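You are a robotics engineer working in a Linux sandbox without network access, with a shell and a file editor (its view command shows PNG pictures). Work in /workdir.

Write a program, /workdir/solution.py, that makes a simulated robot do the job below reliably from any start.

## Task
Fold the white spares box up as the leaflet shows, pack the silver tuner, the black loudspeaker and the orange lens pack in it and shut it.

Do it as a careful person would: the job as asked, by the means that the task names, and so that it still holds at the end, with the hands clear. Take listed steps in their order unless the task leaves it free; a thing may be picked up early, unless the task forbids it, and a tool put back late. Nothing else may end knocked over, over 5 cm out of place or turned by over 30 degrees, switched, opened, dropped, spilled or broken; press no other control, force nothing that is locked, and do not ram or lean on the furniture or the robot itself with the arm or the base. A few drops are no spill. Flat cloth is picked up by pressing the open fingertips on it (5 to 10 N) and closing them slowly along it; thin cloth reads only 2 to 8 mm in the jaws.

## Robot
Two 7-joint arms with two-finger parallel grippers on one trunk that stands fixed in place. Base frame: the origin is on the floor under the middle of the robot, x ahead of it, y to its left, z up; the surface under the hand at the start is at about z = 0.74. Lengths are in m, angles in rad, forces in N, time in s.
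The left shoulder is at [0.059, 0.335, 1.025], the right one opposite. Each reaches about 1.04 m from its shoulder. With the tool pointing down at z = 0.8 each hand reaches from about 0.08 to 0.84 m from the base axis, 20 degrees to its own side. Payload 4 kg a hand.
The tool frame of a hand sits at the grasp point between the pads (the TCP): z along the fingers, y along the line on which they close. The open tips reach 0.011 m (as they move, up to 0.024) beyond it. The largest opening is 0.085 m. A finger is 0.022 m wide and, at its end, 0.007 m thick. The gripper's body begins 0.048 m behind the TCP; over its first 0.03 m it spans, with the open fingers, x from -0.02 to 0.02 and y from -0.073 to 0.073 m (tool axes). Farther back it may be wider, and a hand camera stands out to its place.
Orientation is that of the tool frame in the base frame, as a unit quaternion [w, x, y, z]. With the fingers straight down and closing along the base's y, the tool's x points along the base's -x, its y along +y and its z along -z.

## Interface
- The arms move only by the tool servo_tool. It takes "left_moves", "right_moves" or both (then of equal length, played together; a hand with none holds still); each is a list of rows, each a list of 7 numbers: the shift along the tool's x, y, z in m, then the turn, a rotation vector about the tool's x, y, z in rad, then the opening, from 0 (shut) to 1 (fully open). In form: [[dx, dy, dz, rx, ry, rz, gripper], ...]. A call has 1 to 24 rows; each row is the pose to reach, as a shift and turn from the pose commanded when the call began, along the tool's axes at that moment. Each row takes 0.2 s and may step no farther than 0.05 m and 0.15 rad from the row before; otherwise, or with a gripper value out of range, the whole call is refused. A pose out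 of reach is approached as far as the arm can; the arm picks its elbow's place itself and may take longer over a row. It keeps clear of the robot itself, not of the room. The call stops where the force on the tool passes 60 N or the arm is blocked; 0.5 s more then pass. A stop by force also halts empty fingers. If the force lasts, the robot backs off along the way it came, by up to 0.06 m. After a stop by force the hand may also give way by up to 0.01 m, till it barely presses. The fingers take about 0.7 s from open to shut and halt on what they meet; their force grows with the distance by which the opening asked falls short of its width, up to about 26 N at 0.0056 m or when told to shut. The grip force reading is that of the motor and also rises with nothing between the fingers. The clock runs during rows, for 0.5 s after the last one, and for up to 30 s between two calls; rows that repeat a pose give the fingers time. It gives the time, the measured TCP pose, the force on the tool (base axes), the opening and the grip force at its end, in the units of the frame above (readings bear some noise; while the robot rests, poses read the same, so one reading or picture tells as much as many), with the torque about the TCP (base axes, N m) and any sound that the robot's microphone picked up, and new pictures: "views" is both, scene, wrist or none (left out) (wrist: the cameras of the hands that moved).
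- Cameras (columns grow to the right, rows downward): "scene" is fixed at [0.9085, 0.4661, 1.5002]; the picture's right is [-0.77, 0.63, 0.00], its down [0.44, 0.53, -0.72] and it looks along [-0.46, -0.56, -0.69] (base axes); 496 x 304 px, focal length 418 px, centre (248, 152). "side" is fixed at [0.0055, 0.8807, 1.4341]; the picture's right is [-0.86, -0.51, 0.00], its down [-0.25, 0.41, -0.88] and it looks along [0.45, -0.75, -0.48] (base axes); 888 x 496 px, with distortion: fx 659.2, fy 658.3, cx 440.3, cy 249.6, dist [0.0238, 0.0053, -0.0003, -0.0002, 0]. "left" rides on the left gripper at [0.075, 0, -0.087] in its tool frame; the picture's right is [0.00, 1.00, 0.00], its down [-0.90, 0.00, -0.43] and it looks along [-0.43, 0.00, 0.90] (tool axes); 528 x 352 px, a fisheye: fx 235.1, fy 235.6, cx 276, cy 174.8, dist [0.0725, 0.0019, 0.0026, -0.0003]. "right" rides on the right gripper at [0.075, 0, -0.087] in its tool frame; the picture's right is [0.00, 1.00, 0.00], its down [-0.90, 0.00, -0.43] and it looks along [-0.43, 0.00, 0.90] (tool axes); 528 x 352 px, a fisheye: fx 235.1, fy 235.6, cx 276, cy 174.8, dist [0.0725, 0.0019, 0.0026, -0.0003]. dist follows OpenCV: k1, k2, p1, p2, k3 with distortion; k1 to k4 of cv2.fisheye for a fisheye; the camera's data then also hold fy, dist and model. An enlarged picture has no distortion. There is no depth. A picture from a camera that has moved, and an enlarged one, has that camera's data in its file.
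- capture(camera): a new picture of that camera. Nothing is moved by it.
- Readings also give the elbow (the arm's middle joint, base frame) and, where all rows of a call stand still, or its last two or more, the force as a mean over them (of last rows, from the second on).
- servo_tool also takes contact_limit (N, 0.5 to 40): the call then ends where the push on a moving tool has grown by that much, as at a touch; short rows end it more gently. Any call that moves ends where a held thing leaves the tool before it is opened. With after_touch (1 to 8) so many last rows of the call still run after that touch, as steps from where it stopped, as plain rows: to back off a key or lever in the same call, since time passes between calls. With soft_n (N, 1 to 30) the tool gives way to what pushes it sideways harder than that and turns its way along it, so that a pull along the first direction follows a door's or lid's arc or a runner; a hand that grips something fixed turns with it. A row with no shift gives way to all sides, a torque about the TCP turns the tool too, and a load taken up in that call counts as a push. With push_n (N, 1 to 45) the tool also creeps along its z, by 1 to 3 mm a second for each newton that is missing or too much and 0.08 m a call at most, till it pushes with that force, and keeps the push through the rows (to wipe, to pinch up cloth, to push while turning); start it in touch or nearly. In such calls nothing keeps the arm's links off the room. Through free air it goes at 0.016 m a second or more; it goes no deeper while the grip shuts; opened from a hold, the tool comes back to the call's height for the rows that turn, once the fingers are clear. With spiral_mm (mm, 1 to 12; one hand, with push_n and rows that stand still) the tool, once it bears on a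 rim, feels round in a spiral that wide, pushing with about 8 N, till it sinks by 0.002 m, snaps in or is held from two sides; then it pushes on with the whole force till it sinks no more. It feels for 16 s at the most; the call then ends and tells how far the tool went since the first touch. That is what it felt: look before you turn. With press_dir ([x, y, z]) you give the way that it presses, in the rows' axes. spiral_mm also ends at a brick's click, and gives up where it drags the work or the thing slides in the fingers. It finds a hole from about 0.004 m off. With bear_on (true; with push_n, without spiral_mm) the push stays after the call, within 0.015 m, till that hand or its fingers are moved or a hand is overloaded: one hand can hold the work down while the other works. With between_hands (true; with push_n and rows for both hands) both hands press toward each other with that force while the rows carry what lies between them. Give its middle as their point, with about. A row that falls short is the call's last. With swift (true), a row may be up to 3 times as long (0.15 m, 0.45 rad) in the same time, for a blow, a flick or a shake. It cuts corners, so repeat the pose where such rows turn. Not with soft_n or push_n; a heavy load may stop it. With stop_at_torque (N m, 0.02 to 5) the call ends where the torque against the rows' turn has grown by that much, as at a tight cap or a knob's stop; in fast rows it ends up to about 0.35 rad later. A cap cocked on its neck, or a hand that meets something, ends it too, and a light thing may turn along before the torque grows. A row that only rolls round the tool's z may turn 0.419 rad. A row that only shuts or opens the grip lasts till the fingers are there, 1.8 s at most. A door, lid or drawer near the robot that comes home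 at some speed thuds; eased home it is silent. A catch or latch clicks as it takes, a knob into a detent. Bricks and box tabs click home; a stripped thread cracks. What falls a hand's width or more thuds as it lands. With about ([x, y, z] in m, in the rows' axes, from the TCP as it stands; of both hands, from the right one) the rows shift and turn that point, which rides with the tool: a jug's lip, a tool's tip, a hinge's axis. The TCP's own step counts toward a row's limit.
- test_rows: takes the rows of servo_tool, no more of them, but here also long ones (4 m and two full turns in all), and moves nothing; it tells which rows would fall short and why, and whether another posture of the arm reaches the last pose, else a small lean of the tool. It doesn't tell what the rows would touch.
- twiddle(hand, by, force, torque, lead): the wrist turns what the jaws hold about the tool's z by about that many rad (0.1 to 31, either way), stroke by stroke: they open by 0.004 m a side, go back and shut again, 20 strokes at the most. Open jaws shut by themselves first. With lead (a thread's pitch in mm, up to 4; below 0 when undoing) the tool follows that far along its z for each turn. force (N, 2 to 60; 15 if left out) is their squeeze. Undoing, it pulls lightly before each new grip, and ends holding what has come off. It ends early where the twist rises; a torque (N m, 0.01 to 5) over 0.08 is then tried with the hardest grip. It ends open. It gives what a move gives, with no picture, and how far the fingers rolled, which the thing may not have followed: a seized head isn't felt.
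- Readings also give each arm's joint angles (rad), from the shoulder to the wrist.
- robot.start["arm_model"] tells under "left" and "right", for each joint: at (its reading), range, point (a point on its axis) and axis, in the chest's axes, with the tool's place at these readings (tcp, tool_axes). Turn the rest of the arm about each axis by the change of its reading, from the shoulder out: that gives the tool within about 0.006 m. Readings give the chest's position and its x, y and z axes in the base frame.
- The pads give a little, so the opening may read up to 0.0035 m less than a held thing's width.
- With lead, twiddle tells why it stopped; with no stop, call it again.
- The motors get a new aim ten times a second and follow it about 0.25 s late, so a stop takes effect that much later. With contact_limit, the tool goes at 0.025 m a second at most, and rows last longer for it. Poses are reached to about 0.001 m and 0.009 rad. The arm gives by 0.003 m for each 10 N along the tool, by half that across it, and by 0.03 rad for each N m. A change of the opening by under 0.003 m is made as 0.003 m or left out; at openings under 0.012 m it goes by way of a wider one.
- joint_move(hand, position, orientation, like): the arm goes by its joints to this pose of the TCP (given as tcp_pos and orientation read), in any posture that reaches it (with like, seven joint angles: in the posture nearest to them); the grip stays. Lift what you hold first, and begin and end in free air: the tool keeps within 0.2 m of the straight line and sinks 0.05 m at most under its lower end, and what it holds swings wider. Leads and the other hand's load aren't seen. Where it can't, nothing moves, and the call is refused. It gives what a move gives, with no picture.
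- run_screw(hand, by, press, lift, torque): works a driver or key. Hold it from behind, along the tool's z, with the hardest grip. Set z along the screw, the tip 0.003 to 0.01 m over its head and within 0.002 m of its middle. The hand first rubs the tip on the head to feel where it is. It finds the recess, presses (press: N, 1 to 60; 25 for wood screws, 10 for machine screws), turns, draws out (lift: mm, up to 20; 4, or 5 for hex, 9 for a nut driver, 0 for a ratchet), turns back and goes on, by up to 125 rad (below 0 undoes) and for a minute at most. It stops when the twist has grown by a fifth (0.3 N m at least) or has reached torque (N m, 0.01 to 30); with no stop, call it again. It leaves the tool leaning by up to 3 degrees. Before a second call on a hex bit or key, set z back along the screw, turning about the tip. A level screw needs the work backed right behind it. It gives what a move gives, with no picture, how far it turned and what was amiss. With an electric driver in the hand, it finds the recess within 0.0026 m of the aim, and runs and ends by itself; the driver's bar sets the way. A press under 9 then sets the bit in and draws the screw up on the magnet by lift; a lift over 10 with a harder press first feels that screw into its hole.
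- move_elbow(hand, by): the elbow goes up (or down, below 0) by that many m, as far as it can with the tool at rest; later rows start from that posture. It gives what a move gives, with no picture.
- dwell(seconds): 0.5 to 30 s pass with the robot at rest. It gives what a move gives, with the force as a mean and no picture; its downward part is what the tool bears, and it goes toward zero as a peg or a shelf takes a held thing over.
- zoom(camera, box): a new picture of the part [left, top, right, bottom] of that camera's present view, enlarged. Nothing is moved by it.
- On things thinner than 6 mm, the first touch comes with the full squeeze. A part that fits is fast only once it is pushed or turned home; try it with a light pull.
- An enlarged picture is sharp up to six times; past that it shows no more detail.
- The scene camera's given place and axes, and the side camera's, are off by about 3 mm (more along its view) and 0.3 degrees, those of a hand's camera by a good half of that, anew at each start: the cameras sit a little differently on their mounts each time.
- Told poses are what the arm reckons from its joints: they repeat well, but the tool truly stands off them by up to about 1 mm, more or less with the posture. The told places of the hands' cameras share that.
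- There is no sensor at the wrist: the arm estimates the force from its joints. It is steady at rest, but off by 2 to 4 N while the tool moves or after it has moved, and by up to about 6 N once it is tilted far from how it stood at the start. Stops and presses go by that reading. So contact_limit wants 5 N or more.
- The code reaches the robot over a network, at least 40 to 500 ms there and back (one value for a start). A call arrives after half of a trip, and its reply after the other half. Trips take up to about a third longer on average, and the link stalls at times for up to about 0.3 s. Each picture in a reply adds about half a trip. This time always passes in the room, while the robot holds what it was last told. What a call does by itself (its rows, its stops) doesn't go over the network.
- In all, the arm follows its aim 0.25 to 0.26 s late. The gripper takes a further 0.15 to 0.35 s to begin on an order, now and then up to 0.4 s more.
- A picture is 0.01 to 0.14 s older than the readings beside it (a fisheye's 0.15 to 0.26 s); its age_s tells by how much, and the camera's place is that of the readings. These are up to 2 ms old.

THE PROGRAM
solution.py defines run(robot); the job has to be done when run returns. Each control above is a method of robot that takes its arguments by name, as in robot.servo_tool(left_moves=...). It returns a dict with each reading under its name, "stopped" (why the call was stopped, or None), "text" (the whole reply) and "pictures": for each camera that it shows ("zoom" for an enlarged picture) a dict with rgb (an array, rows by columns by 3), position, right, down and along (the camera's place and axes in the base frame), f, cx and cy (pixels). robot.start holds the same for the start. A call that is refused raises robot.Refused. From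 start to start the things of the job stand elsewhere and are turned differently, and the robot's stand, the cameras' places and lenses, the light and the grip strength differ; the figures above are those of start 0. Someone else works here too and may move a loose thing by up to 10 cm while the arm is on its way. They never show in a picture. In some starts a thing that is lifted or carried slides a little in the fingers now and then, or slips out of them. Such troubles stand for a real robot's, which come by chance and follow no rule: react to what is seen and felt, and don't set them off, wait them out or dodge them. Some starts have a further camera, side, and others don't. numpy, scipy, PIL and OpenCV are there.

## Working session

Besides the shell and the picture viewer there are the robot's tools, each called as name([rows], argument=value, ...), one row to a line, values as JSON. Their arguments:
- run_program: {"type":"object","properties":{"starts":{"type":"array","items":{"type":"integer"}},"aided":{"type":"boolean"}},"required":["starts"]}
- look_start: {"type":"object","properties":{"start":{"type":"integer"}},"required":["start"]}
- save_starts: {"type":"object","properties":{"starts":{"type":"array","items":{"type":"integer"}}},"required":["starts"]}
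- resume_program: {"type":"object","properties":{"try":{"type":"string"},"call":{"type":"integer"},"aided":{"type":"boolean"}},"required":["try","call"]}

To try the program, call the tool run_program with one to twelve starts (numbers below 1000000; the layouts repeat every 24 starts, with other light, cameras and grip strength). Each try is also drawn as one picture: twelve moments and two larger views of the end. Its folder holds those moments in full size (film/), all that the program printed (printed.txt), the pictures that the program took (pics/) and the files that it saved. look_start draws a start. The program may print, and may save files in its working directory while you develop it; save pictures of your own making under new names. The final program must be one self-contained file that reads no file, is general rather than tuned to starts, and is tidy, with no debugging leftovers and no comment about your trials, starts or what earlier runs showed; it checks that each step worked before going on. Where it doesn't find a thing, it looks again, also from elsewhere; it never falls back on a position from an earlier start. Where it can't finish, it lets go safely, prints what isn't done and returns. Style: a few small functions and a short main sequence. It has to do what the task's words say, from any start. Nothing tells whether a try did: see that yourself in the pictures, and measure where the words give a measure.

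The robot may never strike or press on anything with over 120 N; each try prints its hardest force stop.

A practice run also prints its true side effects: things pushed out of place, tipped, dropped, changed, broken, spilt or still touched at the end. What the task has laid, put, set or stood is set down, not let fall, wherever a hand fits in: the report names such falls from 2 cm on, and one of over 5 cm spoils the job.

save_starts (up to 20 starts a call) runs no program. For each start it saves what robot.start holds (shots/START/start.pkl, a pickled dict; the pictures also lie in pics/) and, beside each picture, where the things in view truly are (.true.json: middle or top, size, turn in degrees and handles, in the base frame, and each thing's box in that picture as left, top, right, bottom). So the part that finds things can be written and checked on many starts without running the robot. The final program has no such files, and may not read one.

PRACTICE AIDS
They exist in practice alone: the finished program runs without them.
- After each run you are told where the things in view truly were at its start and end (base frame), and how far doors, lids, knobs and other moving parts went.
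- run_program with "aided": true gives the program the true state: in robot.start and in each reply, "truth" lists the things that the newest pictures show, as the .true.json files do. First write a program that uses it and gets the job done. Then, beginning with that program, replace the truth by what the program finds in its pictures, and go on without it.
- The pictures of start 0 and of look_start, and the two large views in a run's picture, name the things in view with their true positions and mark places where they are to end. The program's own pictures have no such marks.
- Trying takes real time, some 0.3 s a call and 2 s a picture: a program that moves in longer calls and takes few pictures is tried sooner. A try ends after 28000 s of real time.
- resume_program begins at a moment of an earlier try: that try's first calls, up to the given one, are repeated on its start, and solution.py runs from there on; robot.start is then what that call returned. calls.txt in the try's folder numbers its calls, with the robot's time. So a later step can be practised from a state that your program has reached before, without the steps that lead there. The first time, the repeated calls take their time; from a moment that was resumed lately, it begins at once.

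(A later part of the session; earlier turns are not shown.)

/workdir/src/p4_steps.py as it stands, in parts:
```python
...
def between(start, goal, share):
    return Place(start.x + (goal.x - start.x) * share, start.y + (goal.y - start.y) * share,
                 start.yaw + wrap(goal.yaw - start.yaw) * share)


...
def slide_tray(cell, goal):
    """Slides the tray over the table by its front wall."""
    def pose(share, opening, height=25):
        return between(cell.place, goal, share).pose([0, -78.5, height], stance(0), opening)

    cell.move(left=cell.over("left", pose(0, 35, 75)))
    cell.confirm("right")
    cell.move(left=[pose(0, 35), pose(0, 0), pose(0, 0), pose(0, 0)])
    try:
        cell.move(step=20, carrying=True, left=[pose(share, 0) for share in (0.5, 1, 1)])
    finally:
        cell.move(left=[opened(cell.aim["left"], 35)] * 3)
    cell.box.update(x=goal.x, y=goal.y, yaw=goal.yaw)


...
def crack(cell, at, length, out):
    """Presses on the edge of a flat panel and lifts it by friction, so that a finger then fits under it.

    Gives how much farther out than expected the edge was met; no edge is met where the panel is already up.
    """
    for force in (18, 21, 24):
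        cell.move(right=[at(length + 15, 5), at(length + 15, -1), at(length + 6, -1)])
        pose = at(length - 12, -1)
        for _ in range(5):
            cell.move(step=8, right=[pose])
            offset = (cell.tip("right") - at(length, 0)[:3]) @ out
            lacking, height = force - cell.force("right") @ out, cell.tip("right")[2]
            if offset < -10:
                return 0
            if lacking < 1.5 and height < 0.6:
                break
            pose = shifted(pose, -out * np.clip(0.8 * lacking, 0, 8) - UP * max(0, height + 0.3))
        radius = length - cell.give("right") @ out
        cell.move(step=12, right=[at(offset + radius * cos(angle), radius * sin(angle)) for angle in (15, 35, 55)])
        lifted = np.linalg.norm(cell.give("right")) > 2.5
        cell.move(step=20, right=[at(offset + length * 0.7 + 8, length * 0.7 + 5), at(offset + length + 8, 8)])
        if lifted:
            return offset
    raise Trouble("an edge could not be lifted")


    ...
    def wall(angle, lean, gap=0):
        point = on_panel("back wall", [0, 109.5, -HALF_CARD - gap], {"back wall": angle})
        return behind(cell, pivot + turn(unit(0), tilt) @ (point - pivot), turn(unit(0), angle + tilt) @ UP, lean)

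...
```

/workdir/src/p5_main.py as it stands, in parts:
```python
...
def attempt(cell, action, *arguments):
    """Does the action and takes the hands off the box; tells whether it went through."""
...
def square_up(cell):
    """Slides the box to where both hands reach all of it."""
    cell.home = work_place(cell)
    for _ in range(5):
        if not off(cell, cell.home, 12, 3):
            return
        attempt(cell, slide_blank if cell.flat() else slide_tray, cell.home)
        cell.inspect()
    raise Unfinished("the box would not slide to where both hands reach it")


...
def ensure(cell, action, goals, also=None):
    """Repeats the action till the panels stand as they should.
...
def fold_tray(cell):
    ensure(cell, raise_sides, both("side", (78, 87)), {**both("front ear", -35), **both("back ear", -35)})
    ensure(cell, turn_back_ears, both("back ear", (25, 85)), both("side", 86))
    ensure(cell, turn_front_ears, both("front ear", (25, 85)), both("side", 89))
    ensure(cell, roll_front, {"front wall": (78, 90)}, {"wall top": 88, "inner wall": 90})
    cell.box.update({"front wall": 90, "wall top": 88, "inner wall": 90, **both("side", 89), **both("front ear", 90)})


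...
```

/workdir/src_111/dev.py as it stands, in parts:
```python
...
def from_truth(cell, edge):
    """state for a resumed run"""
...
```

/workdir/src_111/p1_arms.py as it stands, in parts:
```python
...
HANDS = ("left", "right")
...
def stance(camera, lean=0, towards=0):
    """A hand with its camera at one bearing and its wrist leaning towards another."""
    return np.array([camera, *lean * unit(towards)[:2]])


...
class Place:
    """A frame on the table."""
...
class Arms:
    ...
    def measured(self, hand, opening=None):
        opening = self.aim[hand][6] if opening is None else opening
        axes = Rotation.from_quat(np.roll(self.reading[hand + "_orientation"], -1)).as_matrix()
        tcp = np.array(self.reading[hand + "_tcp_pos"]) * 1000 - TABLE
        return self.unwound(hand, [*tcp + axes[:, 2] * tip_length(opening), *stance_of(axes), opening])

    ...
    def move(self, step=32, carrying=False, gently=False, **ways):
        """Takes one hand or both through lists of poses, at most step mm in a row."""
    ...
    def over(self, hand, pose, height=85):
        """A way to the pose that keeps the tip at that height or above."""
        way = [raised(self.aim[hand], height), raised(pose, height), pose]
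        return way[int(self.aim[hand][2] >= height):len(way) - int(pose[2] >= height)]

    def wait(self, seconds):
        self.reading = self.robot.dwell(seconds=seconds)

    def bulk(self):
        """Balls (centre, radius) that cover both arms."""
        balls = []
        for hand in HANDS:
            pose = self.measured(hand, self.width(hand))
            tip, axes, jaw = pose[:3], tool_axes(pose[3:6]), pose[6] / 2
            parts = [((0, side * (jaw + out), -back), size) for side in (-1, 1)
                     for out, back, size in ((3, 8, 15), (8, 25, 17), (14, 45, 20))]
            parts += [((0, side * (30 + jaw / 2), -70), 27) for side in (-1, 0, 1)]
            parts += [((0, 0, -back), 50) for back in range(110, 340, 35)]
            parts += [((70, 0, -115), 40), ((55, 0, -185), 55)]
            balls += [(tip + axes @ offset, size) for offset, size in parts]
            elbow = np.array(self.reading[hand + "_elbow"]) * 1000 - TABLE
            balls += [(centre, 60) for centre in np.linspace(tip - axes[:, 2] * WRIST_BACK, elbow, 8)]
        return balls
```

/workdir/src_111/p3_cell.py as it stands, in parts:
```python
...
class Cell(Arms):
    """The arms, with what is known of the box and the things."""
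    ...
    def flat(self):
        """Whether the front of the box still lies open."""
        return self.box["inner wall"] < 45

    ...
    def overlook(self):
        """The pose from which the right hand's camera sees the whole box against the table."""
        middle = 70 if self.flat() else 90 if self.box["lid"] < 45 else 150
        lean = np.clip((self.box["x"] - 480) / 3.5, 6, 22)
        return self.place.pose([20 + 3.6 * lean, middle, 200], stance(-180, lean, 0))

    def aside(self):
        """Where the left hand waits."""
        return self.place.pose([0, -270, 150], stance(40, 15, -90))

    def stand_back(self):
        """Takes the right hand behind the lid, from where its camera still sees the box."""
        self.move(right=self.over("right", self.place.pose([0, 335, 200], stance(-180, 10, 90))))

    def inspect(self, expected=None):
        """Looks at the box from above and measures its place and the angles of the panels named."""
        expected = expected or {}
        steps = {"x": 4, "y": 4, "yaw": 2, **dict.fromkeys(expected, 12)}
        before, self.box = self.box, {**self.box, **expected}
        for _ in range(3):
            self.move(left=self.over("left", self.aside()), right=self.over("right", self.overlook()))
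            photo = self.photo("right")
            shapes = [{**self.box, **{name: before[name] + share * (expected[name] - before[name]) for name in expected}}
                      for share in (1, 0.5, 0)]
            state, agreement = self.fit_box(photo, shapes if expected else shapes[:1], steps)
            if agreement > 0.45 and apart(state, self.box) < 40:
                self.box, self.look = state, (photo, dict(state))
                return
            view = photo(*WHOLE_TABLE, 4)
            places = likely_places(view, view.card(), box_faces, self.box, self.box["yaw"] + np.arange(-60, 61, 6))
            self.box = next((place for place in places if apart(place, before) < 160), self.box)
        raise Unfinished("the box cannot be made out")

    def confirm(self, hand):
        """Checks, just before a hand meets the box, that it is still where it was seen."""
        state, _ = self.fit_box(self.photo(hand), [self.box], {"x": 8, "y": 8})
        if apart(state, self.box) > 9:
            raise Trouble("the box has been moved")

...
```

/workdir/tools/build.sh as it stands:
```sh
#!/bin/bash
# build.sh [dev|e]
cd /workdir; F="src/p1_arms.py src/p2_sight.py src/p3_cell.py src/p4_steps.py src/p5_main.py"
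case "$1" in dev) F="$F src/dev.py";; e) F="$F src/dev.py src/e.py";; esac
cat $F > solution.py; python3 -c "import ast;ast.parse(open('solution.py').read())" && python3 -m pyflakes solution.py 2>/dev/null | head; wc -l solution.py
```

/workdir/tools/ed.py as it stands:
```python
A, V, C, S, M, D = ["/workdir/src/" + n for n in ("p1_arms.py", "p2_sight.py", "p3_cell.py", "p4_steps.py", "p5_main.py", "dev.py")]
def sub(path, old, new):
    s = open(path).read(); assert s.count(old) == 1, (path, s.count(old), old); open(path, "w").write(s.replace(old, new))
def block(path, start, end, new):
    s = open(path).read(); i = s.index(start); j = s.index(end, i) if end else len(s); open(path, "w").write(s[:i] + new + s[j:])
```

```bash
cd /workdir; for d in runs/09[4-7]* runs/100* runs/105* runs/111* runs/11[2-8]*; do echo "$(basename $d): $(grep -E 'FIT inspect.* WT ' $d/log.txt | sed -E 's/.*(q[0-9.]+).*(FW [-0-9()]+).*/\1 \2/' | tr '\n' '|') $(grep -E 'heard' $d/log.txt | sed 's/.*heard://' | tr '\n' '|')"; done
```

```text
094_start10:  
095_start10: q0.62 FW 87(89)|  click, click|
095_start23: q0.71 FW 87(90)|  click, click|
095_start5: q0.62 FW 87(89)|  click, click|
095_start6:  
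096_start6:  
097_start26: q0.63 FW 88(89)|  click, click|
097_start27: q0.65 FW 88(89)|  click, click|
097_start30: q0.61 FW 88(89)|  click, click|
097_start36: q0.63 FW 88(89)|  click, click|
100_start28: q0.65 FW 88(89)|  click, click|
100_start31: q0.66 FW 87(89)|  click, click|
100_start32: q0.64 FW 87(89)|  click, click|
100_start33: q0.60 FW 88(90)|  click, click|
100_start35: q0.61 FW 87(89)|  click, click|
100_start37: q0.62 FW 87(89)|  click, click|
105_start38: q0.68 FW 39(52)|q0.64 FW 89(89)|  click, click|
105_start39: q0.59 FW 88(89)|  click, click|
105_start42: q0.69 FW 54(53)|q0.60 FW 90(89)|  click, click|
105_start44: q0.64 FW 40(52)|q0.57 FW 86(89)|  click, click|
105_start45: q0.58 FW 86(89)|  click, click|
105_start46: q0.60 FW 88(89)|  click, click|
111_start29: q0.60 FW 89(89)|  click, click|
111_start34: q0.61 FW 87(89)|  click, click|
111_start40: q0.61 FW 88(89)|  click, click|
111_start41: q0.63 FW 88(89)|  click, click|
111_start43: q0.67 FW 40(52)|q0.71 FW 52(52)| 
111_start47: q0.71 FW 88(89)|  click, click|
112_start43: q0.59 FW 82(89)|  click, click|
113_start38: q0.64 FW 81(89)|  click, click|
114_start42: q0.63 FW 30(52)|q0.58 FW 80(89)|  click, click|
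115_start44: q0.69 FW 33(48)|q0.62 FW 85(89)|  click, click|
116_start41: q0.50 FW 0(0)|q0.52 FW 0(0)| 
117_start44: q0.72 FW 84(89)|  click, click|
118_start42: q0.59 FW 80(89)|  click, click|
```

```bash
cd /workdir; for s in 105_start42 105_start46; do grep -B9 -A3 "EXC" runs/$s/log.txt | head -16 | cut -c1-190; echo; done; grep -l "EXC" runs/09[0-9]*/log.txt runs/1*/log.txt | xargs grep -h "EXC" | cut -c1-110 | sed -E 's/^\[[0-9]+\] [0-9]+s //' | sort | cut -c1-75 | uniq -c
```

```text
[38] 63s crack:761: L[1,-14,4]F[2,-3,39]w0 R[147,10,0]F[17,0,7]w0 box[0,-2,1]y-0t0 
[39] 64s crack:770: L[1,-14,4]F[0,-1,38]w0 R[134,11,32]F[17,4,6]w0 box[0,-2,1]y0t0 NS=42 
[40] 66s crack:772: L[1,-14,4]F[0,-2,39]w0 R[154,10,8]F[0,-2,-1]w0 box[0,-2,1]y0t0 NS=16 
[41] 70s fold:743: L[1,-14,4]F[-1,-1,38]w0 R[66,4,25]F[14,4,20]w0 box[0,-2,1]y0t0 NBE=-20 NS=145 NFE=-20 
[42] 71s seek:227: L[1,-14,4]F[-1,-1,39]w0 R[60,4,15]F[12,4,19]w0 box[0,-2,1]y0t0 NBE=-76 NS=161 NFE=-76 
[43] 72s fold:749: L[1,-14,4]F[0,-1,39]w0 R[107,3,72]F[-1,0,-1]w0 box[0,-2,1]y0t0 NBE=-36 NS=82 NFE=-36 
[44] 76s fold:740: L[1,-14,4]F[0,-1,39]w0 R[-162,10,5]F[0,-1,-1]w0 box[0,-2,1]y0t0 
[45] 77s crack:758: L[1,-14,4]F[-1,-1,39]w0 R[-153,10,0]F[-2,-1,0]w0 box[0,-2,1]y0t0 
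   > stopped in row 3 (left hand): the force on the tool passed its limit at 60 N (the readings are from after the stop); the commanded pose is now the measured one
[46] 78s crack:761 EXC stopped in row 3 (left hand): the force on the tool passed i: L[1,-14,6]F[-1,2,4]w6 R[-146,8,3]F[-2,0,-1]w0 box[1,-3,2]y-0t0 
[47] 80s let_go:667: L[1,-16,88]F[0,1,-1]w0 R[-147,9,90]F[0,1,-2]w0 box[1,-3,2]y-0t0 
[48] 82s inspect:540: L[1,-272,148]F[1,2,0]w0 R[99,71,200]F[-2,1,-1]w0 box[1,-3,2]y-0t0 
[49] FIT inspect:544 q0.70 at 564.2,-138.5,180.5 err 1.1,-1.8,0.4 NS 83(82) FS 66 NFE -35(-35) FFE -2(0) NBE -36(-35) FBE 8(0) 

[36] 71s crack:772: L[1,-15,4]F[-4,0,33]w0 R[154,10,8]F[0,0,2]w0 box[-1,-1,1]y1t0 NS=18 
[37] 75s fold:743: L[1,-15,4]F[-5,0,33]w0 R[65,3,26]F[13,1,21]w0 box[-1,-1,1]y1t0 NS=145 NBE=-19 NFE=-19 
[38] 76s seek:227: L[1,-15,4]F[-5,0,33]w0 R[59,3,15]F[12,1,21]w0 box[-1,-1,1]y1t0 NS=161 NBE=-77 NFE=-77 
[39] 77s seek:227: L[1,-15,4]F[-5,0,33]w0 R[59,3,15]F[10,-2,18]w0 box[-1,-1,1]y1t0 
[40] 78s seek:227: L[1,-15,4]F[-5,0,33]w0 R[59,3,16]F[9,-3,15]w0 box[-1,-1,1]y1t0 
[41] 80s fold:749: L[1,-15,4]F[-5,0,34]w0 R[108,4,72]F[1,-1,-1]w0 box[-1,-1,1]y1t0 NS=90 NBE=-41 NFE=-41 
[42] 84s fold:740: L[1,-15,4]F[-4,0,33]w0 R[-162,10,6]F[0,0,2]w0 box[-1,-1,1]y1t0 
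[43] 86s crack:758: L[1,-15,4]F[-4,0,34]w0 R[-153,10,-1]F[-1,1,2]w0 box[-1,-1,1]y1t0 
   > stopped in row 3 (left hand): the force on the tool passed its limit at 60 N (the readings are from after the stop); the commanded pose is now the measured one
[44] 88s crack:761 EXC stopped in row 3 (left hand): the force on the tool passed i: L[1,-15,7]F[1,0,5]w10 R[-148,9,3]F[0,0,-1]w0 box[-1,-3,1]y0t0 
[45] 90s let_go:666: L[0,-17,5]F[0,0,5]w20 R[-148,9,3]F[0,0,-1]w0 box[-1,-3,1]y0t0 
[46] 91s let_go:667: L[-1,-18,87]F[-2,0,-1]w19 R[-148,9,89]F[-1,0,0]w0 box[-1,-5,1]y0t0 
[47] 94s inspect:540: L[0,-272,149]F[0,0,-1]w0 R[99,70,200]F[0,1,-1]w0 box[-1,-5,1]y0t0 

      1 crack:686 EXC stopped in row 3 (left hand): the force on the tool passed i:
      1 crack:712 EXC stopped in row 2 (left hand): the force on the tool passed i:
      1 crack:712 EXC stopped in row 4 (left hand): the force on the tool passed i:
      1 crack:717 EXC stopped in row 4 (left hand): the force on the tool passed i:
      1 crack:757 EXC stopped in row 2 (left hand): the force on the tool passed i:
      2 crack:761 EXC stopped in row 3 (left hand): the force on the tool passed i:
      1 let_go:673 EXC a pose is out of reach: L[27,-11,24]F[1,-1,0]w7 R[43,90,206]
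      1 lower:921 EXC stopped in row 12 (left hand): the held thing left the tool;:
      2 lower:921 EXC stopped in row 5 (left hand): the held thing left the tool; :
      2 press:599 EXC stopped in row 7 (right hand): the force on the tool passed :
      4 press:601 EXC stopped in row 2 (left hand): the arm was blocked (hand on s:
      1 roll_front:771 EXC a pose is out of reach: L[2,-68,17]F[0,0,0]w33 R[1,30,5]
      1 roll_front:775 EXC a pose is out of reach: L[-1,-80,10]F[2,2,4]w12g13 R[44,
      1 roll_front:775 EXC a pose is out of reach: L[-1,-80,11]F[1,2,3]w12g11 R[44,
      1 roll_front:775 EXC a pose is out of reach: L[0,-79,11]F[1,2,3]w12g11 R[44,2
      1 roll_front:802 EXC a pose is out of reach: L[-1,-80,11]F[1,2,3]w11g11 R[86,
      1 roll_front:802 EXC a pose is out of reach: L[-2,-81,11]F[-2,0,3]w12g11 R[66
      1 roll_front:802 EXC a pose is out of reach: L[0,-80,10]F[-1,-2,3]w12g11 R[60
      1 roll_front:802 EXC a pose is out of reach: L[0,-80,12]F[1,-3,6]w12g10 R[90,
      1 roll_front:802 EXC a pose is out of reach: L[0,-81,10]F[0,0,4]w12g10 R[72,-
      1 roll_front:802 EXC a pose is out of reach: L[0,-81,11]F[1,3,3]w12g12 R[86,-
      1 roll_front:802 EXC a pose is out of reach: L[0,-82,9]F[2,2,1]w12g13 R[81,-3
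      1 roll_front:802 EXC a pose is out of reach: L[1,-81,10]F[1,0,3]w11g10 R[85,-
      1 run:1203 EXC stopped in row 10 (left hand): the held thing left the tool;: 
      1 search:556 EXC a pose is out of reach: L[85,-345,259]F[1,0,0]w0 R[224,63,26
      3 shut:956 EXC stopped in row 5 (right hand): the arm was blocked (upper ar: 
      1 shut:956 EXC stopped in row 5 (right hand): the arm was blocked; the comm: 
      1 sweep_ear:735 EXC a pose is out of reach: L[126,-86,90]F[1,0,-1]w0 R[-14,29
      1 sweep_ear:735 EXC a pose is out of reach: L[127,-84,89]F[0,0,-1]w0 R[-13,29
      1 sweep_ear:735 EXC a pose is out of reach: L[127,-85,89]F[1,-1,-1]w0 R[-15,3
      1 take_to:955 EXC stopped in row 6 (left hand): the held thing left the tool;
```

```bash
cd /workdir; for d in runs/100* runs/105* runs/111*; do echo "$(basename $d): $(grep -E 'sweep_ear' $d/log.txt | grep -oE '[LR]\[-?1[34][0-9],-?[67][0-9],[0-9]+\]' | tr '\n' ' ') $(grep -m1 raise_front $d/log.txt | grep -oE 'L\[[-0-9,]+\]') $(grep -E 'shut:' $d/log.txt | head -1 | grep -oE 'L\[[-0-9,]+\]')"; done
```

```text
100_start28: R[135,73,9] R[-136,73,10] L[135,-71,10] L[-137,-72,9]  L[-15,-206,16] L[0,-122,66]
100_start31: R[135,71,10] R[-136,72,10] L[134,-69,12] L[-136,-70,11]  L[-16,-203,17] L[0,-122,66]
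100_start32: R[135,71,10] R[-135,72,11] L[135,-72,10] L[-135,-71,10]  L[-15,-206,15] L[0,-121,65]
100_start33: R[136,72,10] R[-135,71,10] L[135,-72,8] L[-135,-71,7]  L[-14,-205,13] L[-1,-122,65]
100_start35: R[135,71,10] R[-136,72,10] L[136,-71,11] L[-135,-70,11]  L[-14,-205,15] L[1,-121,64]
100_start37: R[134,72,11] R[-135,71,11] L[134,-71,10] L[-136,-72,11]  L[-16,-205,16] L[1,-123,66]
105_start38: R[135,71,10] R[-136,71,10] L[135,-71,9] L[-136,-72,10]  L[-15,-206,15] L[0,-122,65]
105_start39: R[135,71,11] R[-135,71,10] L[136,-71,10] L[-135,-71,11]  L[-15,-206,16] L[1,-123,65]
105_start42: R[135,71,10] R[-135,71,9] L[135,-73,6] L[-136,-74,9]  L[-15,-207,13] L[0,-123,64]
105_start44: R[135,71,10] R[-136,71,10] L[134,-71,10] L[-136,-71,10]  L[-15,-205,15] L[0,-122,65]
105_start45: R[135,71,9] R[-135,71,10] L[135,-72,10] L[-136,-72,10]  L[-15,-206,15] L[-1,-123,65]
105_start46: R[137,71,10] R[-134,71,10] L[135,-73,7] L[-136,-74,8]  L[-16,-207,14] L[0,-124,65]
111_start29: R[136,71,10] R[-136,71,10] L[136,-72,10] L[-134,-71,11]  L[-15,-205,16] L[-1,-123,66]
111_start34: R[135,71,11] R[-135,72,11] L[136,-71,10] L[-134,-71,10]  L[-14,-206,15] L[0,-123,66]
111_start40: R[135,72,10] R[-135,71,10] L[135,-70,11] L[-135,-71,12]  L[-14,-205,15] L[-1,-123,65]
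111_start41: R[135,70,10] R[-136,70,11] L[135,-72,9] L[-136,-72,9]  L[-16,-206,14] L[0,-123,65]
111_start43: R[135,72,9] R[-135,72,10] L[133,-71,11] L[-138,-72,13]  L[-17,-206,17] 
111_start47: R[135,72,11] R[-135,71,10] L[136,-72,10] L[-135,-72,10]  L[-15,-206,15] L[0,-121,64]
```

```bash
cd /workdir
python3 - <<'EOF'
import sys; sys.path.insert(0,'tools')
from ed import *
sub(M,'{"front wall": (78, 90)}, {"wall top": 88, "inner wall": 90})','{"front wall": (72, 90)}, {"wall top": 88, "inner wall": 90})')
sub(M,'slide_blank if cell.flat() else slide_tray','slide_blank if cell.box["near side"] < 60 else slide_tray')
sub(C,'return self.box["inner wall"] < 45','return self.box["front wall"] < 72')
sub(S,'''    """Slides the tray over the table by its front wall."""
    def pose(share, opening, height=25):
        return between(cell.place, goal, share).pose([0, -78.5, height], stance(0), opening)
''','''    """Slides the tray over the table by its front wall or, while that is still down, by its near side."""
    spot, camera = ((87, 0), -90) if cell.flat() else ((0, -78.5), 0)

    def pose(share, opening, height=25):
        return between(cell.place, goal, share).pose([*spot, height], stance(camera), opening)
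''')
sub(S,'            cell.move(step=8, right=[pose])','            cell.move(step=4, right=[pose])')
sub(C,'''            self.move(left=self.over("left", self.aside()), right=self.over("right", self.overlook()))
''','''            self.move(left=self.over("left", self.aside()), right=self.over("right", self.overlook()))
            self.settle()
''')
sub(A,'''    def bulk(self):''','''    def settle(self):
        """With both hands in free air, takes the places where they come to rest as their aims."""
        self.wait(0.5)
        self.aim = {hand: self.measured(hand) for hand in HANDS}

    def bulk(self):''')
EOF
cat > src/e.py <<'EOF'
def run(robot):
    cell = Cell(robot); from_truth(cell, 400)
    cell.inspect(); home = cell.place
    attempt(cell, slide_tray, Place(home.x + 30, home.y + 50, 195)); cell.inspect()
    square_up(cell)
    ensure(cell, roll_front, {"front wall": (72, 90)}, {"wall top": 88, "inner wall": 90})
EOF
sh tools/build.sh e
```

```text
1348 solution.py
```

resume_program(try="105_start44", call=122, aided=true)

```text
start 44: the program ran to its end; ended at 331 s after 69 calls; force stops 0; side effects: none; picture: runs/119_start44/film.png
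truly, at the start (base frame, m): white spares box middle [0.559, -0.072, 0.741], turned -149.0 degrees; silver tuner middle [0.473, 0.208, 0.748], turned -174.0 degrees; white spares box inside top [0.56, -0.073, 0.743], turned -149.0 degrees; black loudspeaker middle [0.587, 0.264, 0.749], turned -128.0 degrees; orange lens pack middle [0.696, 0.1, 0.75], turned 27.0 degrees; white spares box right back ear middle [0.52, -0.22, 0.741], turned to 0.0 degrees (shut 90.0, open 0.0); white spares box right side middle [0.464, -0.13, 0.741], turned to 0.0 degrees (shut 90.0, open 0.0); white spares box back wall middle [0.615, -0.163, 0.741], turned to -0.0 degrees (shut 90.0, open 0.0); white spares box right lid wing middle [0.583, -0.304, 0.741], turned to 0.0 degrees (shut 90.0, open 0.0); white spares box right front ear middle [0.408, -0.038, 0.741], turned to -0.0 degrees (shut 90.0, open 0.0); white spares box inner wall middle [0.475, 0.066, 0.741], turned to 0.0 degrees (shut 90.0, open 0.0); white spares box lid middle [0.667, -0.249, 0.741], turned to 0.0 degrees (shut 90.0, open 0.0); white spares box front wall middle [0.504, 0.019, 0.741], turned to -0.0 degrees (shut 90.0, open 0.0); black panel frame middle [0.516, 0.465, 0.744], turned -90.0 degrees; white spares box wall top middle [0.489, 0.042, 0.741], turned to -0.0 degrees (shut 90.0, open 0.0); white spares box left front ear middle [0.598, 0.078, 0.741], turned to -0.0 degrees (shut 90.0, open 0.0)
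truly, at the end (base frame, m): white spares box middle [0.556, -0.138, 0.742], turned -179.0 degrees; silver tuner middle [0.473, 0.208, 0.748], turned -174.0 degrees; white spares box inside top [0.556, -0.139, 0.743], turned -179.0 degrees; black loudspeaker middle [0.587, 0.264, 0.749], turned -128.0 degrees; orange lens pack middle [0.696, 0.1, 0.75], turned 27.0 degrees; white spares box right back ear middle [0.498, -0.22, 0.766], turned to 83.4 degrees (shut 90.0, open 0.0); white spares box right side middle [0.469, -0.139, 0.766], turned to 89.0 degrees (shut 90.0, open 0.0); white spares box wall top middle [0.555, -0.059, 0.791], turned to 85.0 degrees (shut 90.0, open 0.0); white spares box front wall middle [0.555, -0.056, 0.766], turned to 89.4 degrees (shut 90.0, open 0.0); white spares box back wall middle [0.558, -0.244, 0.742], turned to -0.1 degrees (shut 90.0, open 0.0); white spares box inner wall middle [0.555, -0.063, 0.767], turned to 94.2 degrees (shut 90.0, open 0.0); white spares box right lid wing middle [0.459, -0.35, 0.742], turned to 0.0 degrees (shut 90.0, open 0.0); white spares box right front ear middle [0.498, -0.06, 0.767], turned to 89.6 degrees (shut 90.0, open 0.0); white spares box left front ear middle [0.613, -0.058, 0.767], turned to 89.6 degrees (shut 90.0, open 0.0); white spares box left back ear middle [0.617, -0.216, 0.766], turned to 87.9 degrees (shut 90.0, open 0.0); white spares box lid middle [0.56, -0.345, 0.741], turned to 0.0 degrees (shut 90.0, open 0.0)
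truly, parts that move: white spares box right back ear turns from 90 (shut) to 0 (open) degrees: 0 at the start, 0 to 83.5 on the way, 83.4 at the end; white spares box right side turns from 90 (shut) to 0 (open) degrees: 0 at the start, 0 to 89 on the way, 89 at the end; white spares box back wall turns from 90 (shut) to 0 (open) degrees: -0 at the start, -1.3 to 0.5 on the way, -0.1 at the end; white spares box right lid wing turns from 90 (shut) to 0 (open) degrees: 0 at the start, 0 to 0 on the way, 0 at the end; white spares box right front ear turns from 90 (shut) to 0 (open) degrees: -0 at the start, -0 to 123.3 on the way, 89.6 at the end; white spares box inner wall turns from 90 (shut) to 0 (open) degrees: 0 at the start, 0 to 128.2 on the way, 94.2 at the end; white spares box lid turns from 90 (shut) to 0 (open) degrees: 0 at the start, -0.3 to 0 on the way, 0 at the end; white spares box front wall turns from 90 (shut) to 0 (open) degrees: -0 at the start, -0 to 94.2 on the way, 89.4 at the end
slide_tray: a pose is out of reach
roll_front: the inner wall has jammed between the jaws
```

```bash
cd /workdir; grep -E "slide_tray|FIT|settle|inspect:" runs/119*/log.txt | cut -c1-150
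```

```text
[4] 204s inspect:554: L[0,-270,149]F[0,-1,2]w0 R[97,70,200]F[-1,1,2]w0 box[0,0,1]y-0t0 NBE=84 NS=81 NFE=86 FFE=91 FBE=88 
[5] 205s settle:239: L[0,-270,150]F[0,-1,1]w0 R[97,70,201]F[-2,1,2]w0 box[0,0,1]y-0t0 
[6] FIT inspect:559 q0.72 at 553.4,-132.7,181.8 err -1.8,-2.8,0.4 
[8] 213s slide_tray:717 EXC a pose is out of reach: L[81,-18,89]F[-1,-2,0]w35 R[96,67,201]F[-1,0,2]w0 box[-2,-3,1]y-1t0 FS=81 
[11] 221s inspect:554: L[0,-271,149]F[1,-1,2]w0 R[95,70,200]F[-1,-1,2]w0 box[-2,-3,1]y-1t0 
[12] 222s settle:239: L[0,-271,150]F[1,-1,1]w0 R[95,70,200]F[-1,-1,2]w0 box[-2,-3,1]y-1t0 
[13] FIT inspect:559 q0.73 at 553.6,-132.7,181.8 err -1.5,-2.8,0.4 
[15] FIT confirm:570 q0.58 at 553.6,-127.7,181.8 err -1.4,2.3,0.4 
[39] 278s inspect:554: L[0,-270,149]F[1,-1,1]w0 R[96,90,200]F[-2,0,2]w0 box[-2,-2,1]y-1t0 
[40] 279s settle:239: L[0,-269,149]F[1,0,1]w0 R[96,90,200]F[-2,0,2]w0 box[-2,-2,1]y-1t0 
[41] FIT inspect:559 q0.72 at 553.5,-137.9,181.5 err -2.4,-2.5,0.7 FW 32(54) WT 44(15) IW 45(54) 
[43] FIT confirm:570 q0.74 at 553.5,-133.4,181.5 err -2.3,2.0,0.6 
[67] 330s inspect:554: L[0,-270,150]F[1,-4,1]w0 R[96,90,200]F[0,-2,3]w0 box[-2,0,2]y-1t0 
[68] 331s settle:239: L[-1,-270,150]F[2,-3,1]w0 R[96,90,200]F[0,-2,3]w0 box[-2,0,2]y-1t0 
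[69] FIT inspect:559 q0.63 at 554.2,-141.1,181.5 err -2.2,-3.5,0.5 FW 85(89) WT 41(85) IW 33(94) 
```

```bash
cd /workdir; python3 - <<'EOF'
import sys; sys.path.insert(0,'tools')
from ed import *
sub(S,'''    cell.move(left=cell.over("left", pose(0, 35, 75)))
    cell.confirm("right")
    cell.move(left=[pose(0, 35), pose(0, 0), pose(0, 0), pose(0, 0)])''','''    if cell.flat():
        cell.stand_back()
    cell.move(left=cell.over("left", pose(0, 35, 75)))
    cell.confirm("right")
    cell.move(left=[pose(0, 35), pose(0, 0), pose(0, 0), pose(0, 0)])''')
EOF
cat > src/e.py <<'EOF'
def run(robot):
    cell = Cell(robot); from_truth(cell, 400)
    cell.inspect(); home = cell.place
    attempt(cell, slide_tray, Place(home.x + 30, home.y + 50, 195)); cell.inspect()
    square_up(cell)
EOF
sh tools/build.sh e
```

```text
1349 solution.py
```

resume_program(try="105_start44", call=122, aided=true)

```text
start 44: the program ran to its end; ended at 259 s after 30 calls; force stops 0; side effects: none; picture: runs/120_start44/film.png
truly, at the start (base frame, m): white spares box middle [0.559, -0.072, 0.741], turned -149.0 degrees; silver tuner middle [0.473, 0.208, 0.748], turned -174.0 degrees; white spares box inside top [0.56, -0.073, 0.743], turned -149.0 degrees; black loudspeaker middle [0.587, 0.264, 0.749], turned -128.0 degrees; orange lens pack middle [0.696, 0.1, 0.75], turned 27.0 degrees; white spares box right back ear middle [0.52, -0.22, 0.741], turned to 0.0 degrees (shut 90.0, open 0.0); white spares box right side middle [0.464, -0.13, 0.741], turned to 0.0 degrees (shut 90.0, open 0.0); white spares box back wall middle [0.615, -0.163, 0.741], turned to -0.0 degrees (shut 90.0, open 0.0); white spares box right lid wing middle [0.583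, -0.304, 0.741], turned to 0.0 degrees (shut 90.0, open 0.0); white spares box right front ear middle [0.408, -0.038, 0.741], turned to -0.0 degrees (shut 90.0, open 0.0); white spares box inner wall middle [0.475, 0.066, 0.741], turned to 0.0 degrees (shut 90.0, open 0.0); white spares box lid middle [0.667, -0.249, 0.741], turned to 0.0 degrees (shut 90.0, open 0.0); white spares box front wall middle [0.504, 0.019, 0.741], turned to -0.0 degrees (shut 90.0, open 0.0); black panel frame middle [0.516, 0.465, 0.744], turned -90.0 degrees; white spares box wall top middle [0.489, 0.042, 0.741], turned to -0.0 degrees (shut 90.0, open 0.0); white spares box left front ear middle [0.598, 0.078, 0.741], turned to -0.0 degrees (shut 90.0, open 0.0)
truly, at the end (base frame, m): white spares box middle [0.558, -0.132, 0.741], turned 180.0 degrees; silver tuner middle [0.473, 0.208, 0.748], turned -174.0 degrees; white spares box inside top [0.558, -0.134, 0.743], turned 180.0 degrees; black loudspeaker middle [0.587, 0.264, 0.749], turned -128.0 degrees; orange lens pack middle [0.696, 0.1, 0.75], turned 27.0 degrees; white spares box right back ear middle [0.497, -0.213, 0.768], turned to 83.5 degrees (shut 90.0, open 0.0); white spares box inner wall middle [0.559, 0.03, 0.742], turned to -0.0 degrees (shut 90.0, open 0.0); white spares box right side middle [0.47, -0.132, 0.766], turned to 86.3 degrees (shut 90.0, open 0.0); white spares box wall top middle [0.559, 0.002, 0.742], turned to -0.1 degrees (shut 90.0, open 0.0); white spares box front wall middle [0.559, -0.026, 0.742], turned to 0.1 degrees (shut 90.0, open 0.0); white spares box back wall middle [0.558, -0.238, 0.742], turned to 0.0 degrees (shut 90.0, open 0.0); white spares box right front ear middle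 [0.5, -0.051, 0.768], turned to 85.5 degrees (shut 90.0, open 0.0); white spares box left front ear middle [0.62, -0.055, 0.77], turned to 90.9 degrees (shut 90.0, open 0.0); white spares box left back ear middle [0.621, -0.212, 0.77], turned to 87.9 degrees (shut 90.0, open 0.0); white spares box right lid wing middle [0.457, -0.342, 0.742], turned to 0.0 degrees (shut 90.0, open 0.0); white spares box lid middle [0.558, -0.339, 0.742], turned to -0.0 degrees (shut 90.0, open 0.0)
truly, parts that move: white spares box right back ear turns from 90 (shut) to 0 (open) degrees: 0 at the start, 0 to 83.5 on the way, 83.5 at the end; white spares box right side turns from 90 (shut) to 0 (open) degrees: 0 at the start, 0 to 90 on the way, 86.3 at the end; white spares box back wall turns from 90 (shut) to 0 (open) degrees: -0 at the start, -0.1 to 0.1 on the way, 0 at the end; white spares box right lid wing turns from 90 (shut) to 0 (open) degrees: 0 at the start, 0 to 0 on the way, 0 at the end; white spares box right front ear turns from 90 (shut) to 0 (open) degrees: -0 at the start, -0 to 85.6 on the way, 85.5 at the end; white spares box inner wall turns from 90 (shut) to 0 (open) degrees: 0 at the start, 0 to 0 on the way, -0 at the end; white spares box lid turns from 90 (shut) to 0 (open) degrees: 0 at the start, -0.2 to 0 on the way, -0 at the end; white spares box front wall turns from 90 (shut) to 0 (open) degrees: -0 at the start, -0 to 0.1 on the way, 0.1 at the end
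```

```bash
cd /workdir; grep -E "slide_tray|FIT" runs/120*/log.txt | cut -c1-150
```

```text
[6] FIT inspect:559 q0.71 at 553.1,-132.5,181.9 err -2.0,-2.5,0.5 
[9] 217s slide_tray:719: L[87,0,75]F[1,-1,2]w35 R[-1,334,202]F[0,0,2]w0 box[-2,-2,1]y-1t0 FS=81 
[10] FIT confirm:570 q0.73 at 548.1,-132.0,181.9 err -6.9,-2.0,0.5 
[11] 218s slide_tray:721: L[87,0,24]F[0,-1,2]w3g35 R[-1,334,202]F[0,0,2]w0 box[1,-4,1]y0t0 NS=90 
[12] 220s slide_tray:723: L[53,-29,24]F[2,-2,2]w3g36 R[-1,334,202]F[0,0,2]w0 box[-31,-53,2]y13t0 
[13] 221s slide_tray:725: L[53,-29,25]F[1,-2,1]w35 R[-1,334,202]F[0,0,2]w0 box[-30,-53,1]y13t0 NS=86 
[18] FIT inspect:559 q0.73 at 580.4,-82.5,195.5 err -1.0,-3.2,0.2 
[21] 244s slide_tray:719: L[88,0,75]F[1,-2,0]w35 R[0,334,201]F[-1,0,2]w0 box[-2,-3,1]y-0t0 
[22] FIT confirm:570 q0.72 at 576.9,-82.5,195.5 err -4.5,-3.1,0.3 
[23] 246s slide_tray:721: L[88,1,26]F[-1,-1,0]w3g36 R[-1,334,201]F[-1,0,2]w0 box[2,-3,1]y-0t0 NS=90 
[24] 247s slide_tray:723: L[119,23,26]F[1,-1,2]w3g36 R[-1,334,201]F[-1,0,2]w0 box[35,42,2]y-16t0 
[25] 248s slide_tray:725: L[119,23,26]F[1,-2,2]w35 R[-1,334,201]F[-1,0,2]w0 box[35,42,1]y-16t0 NS=86 
[30] FIT inspect:559 q0.69 at 558.2,-135.0,180.0 err -0.1,-2.9,0.2 
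```

```bash
cd /workdir; sh tools/build.sh dev
```

```text
1344 solution.py
```

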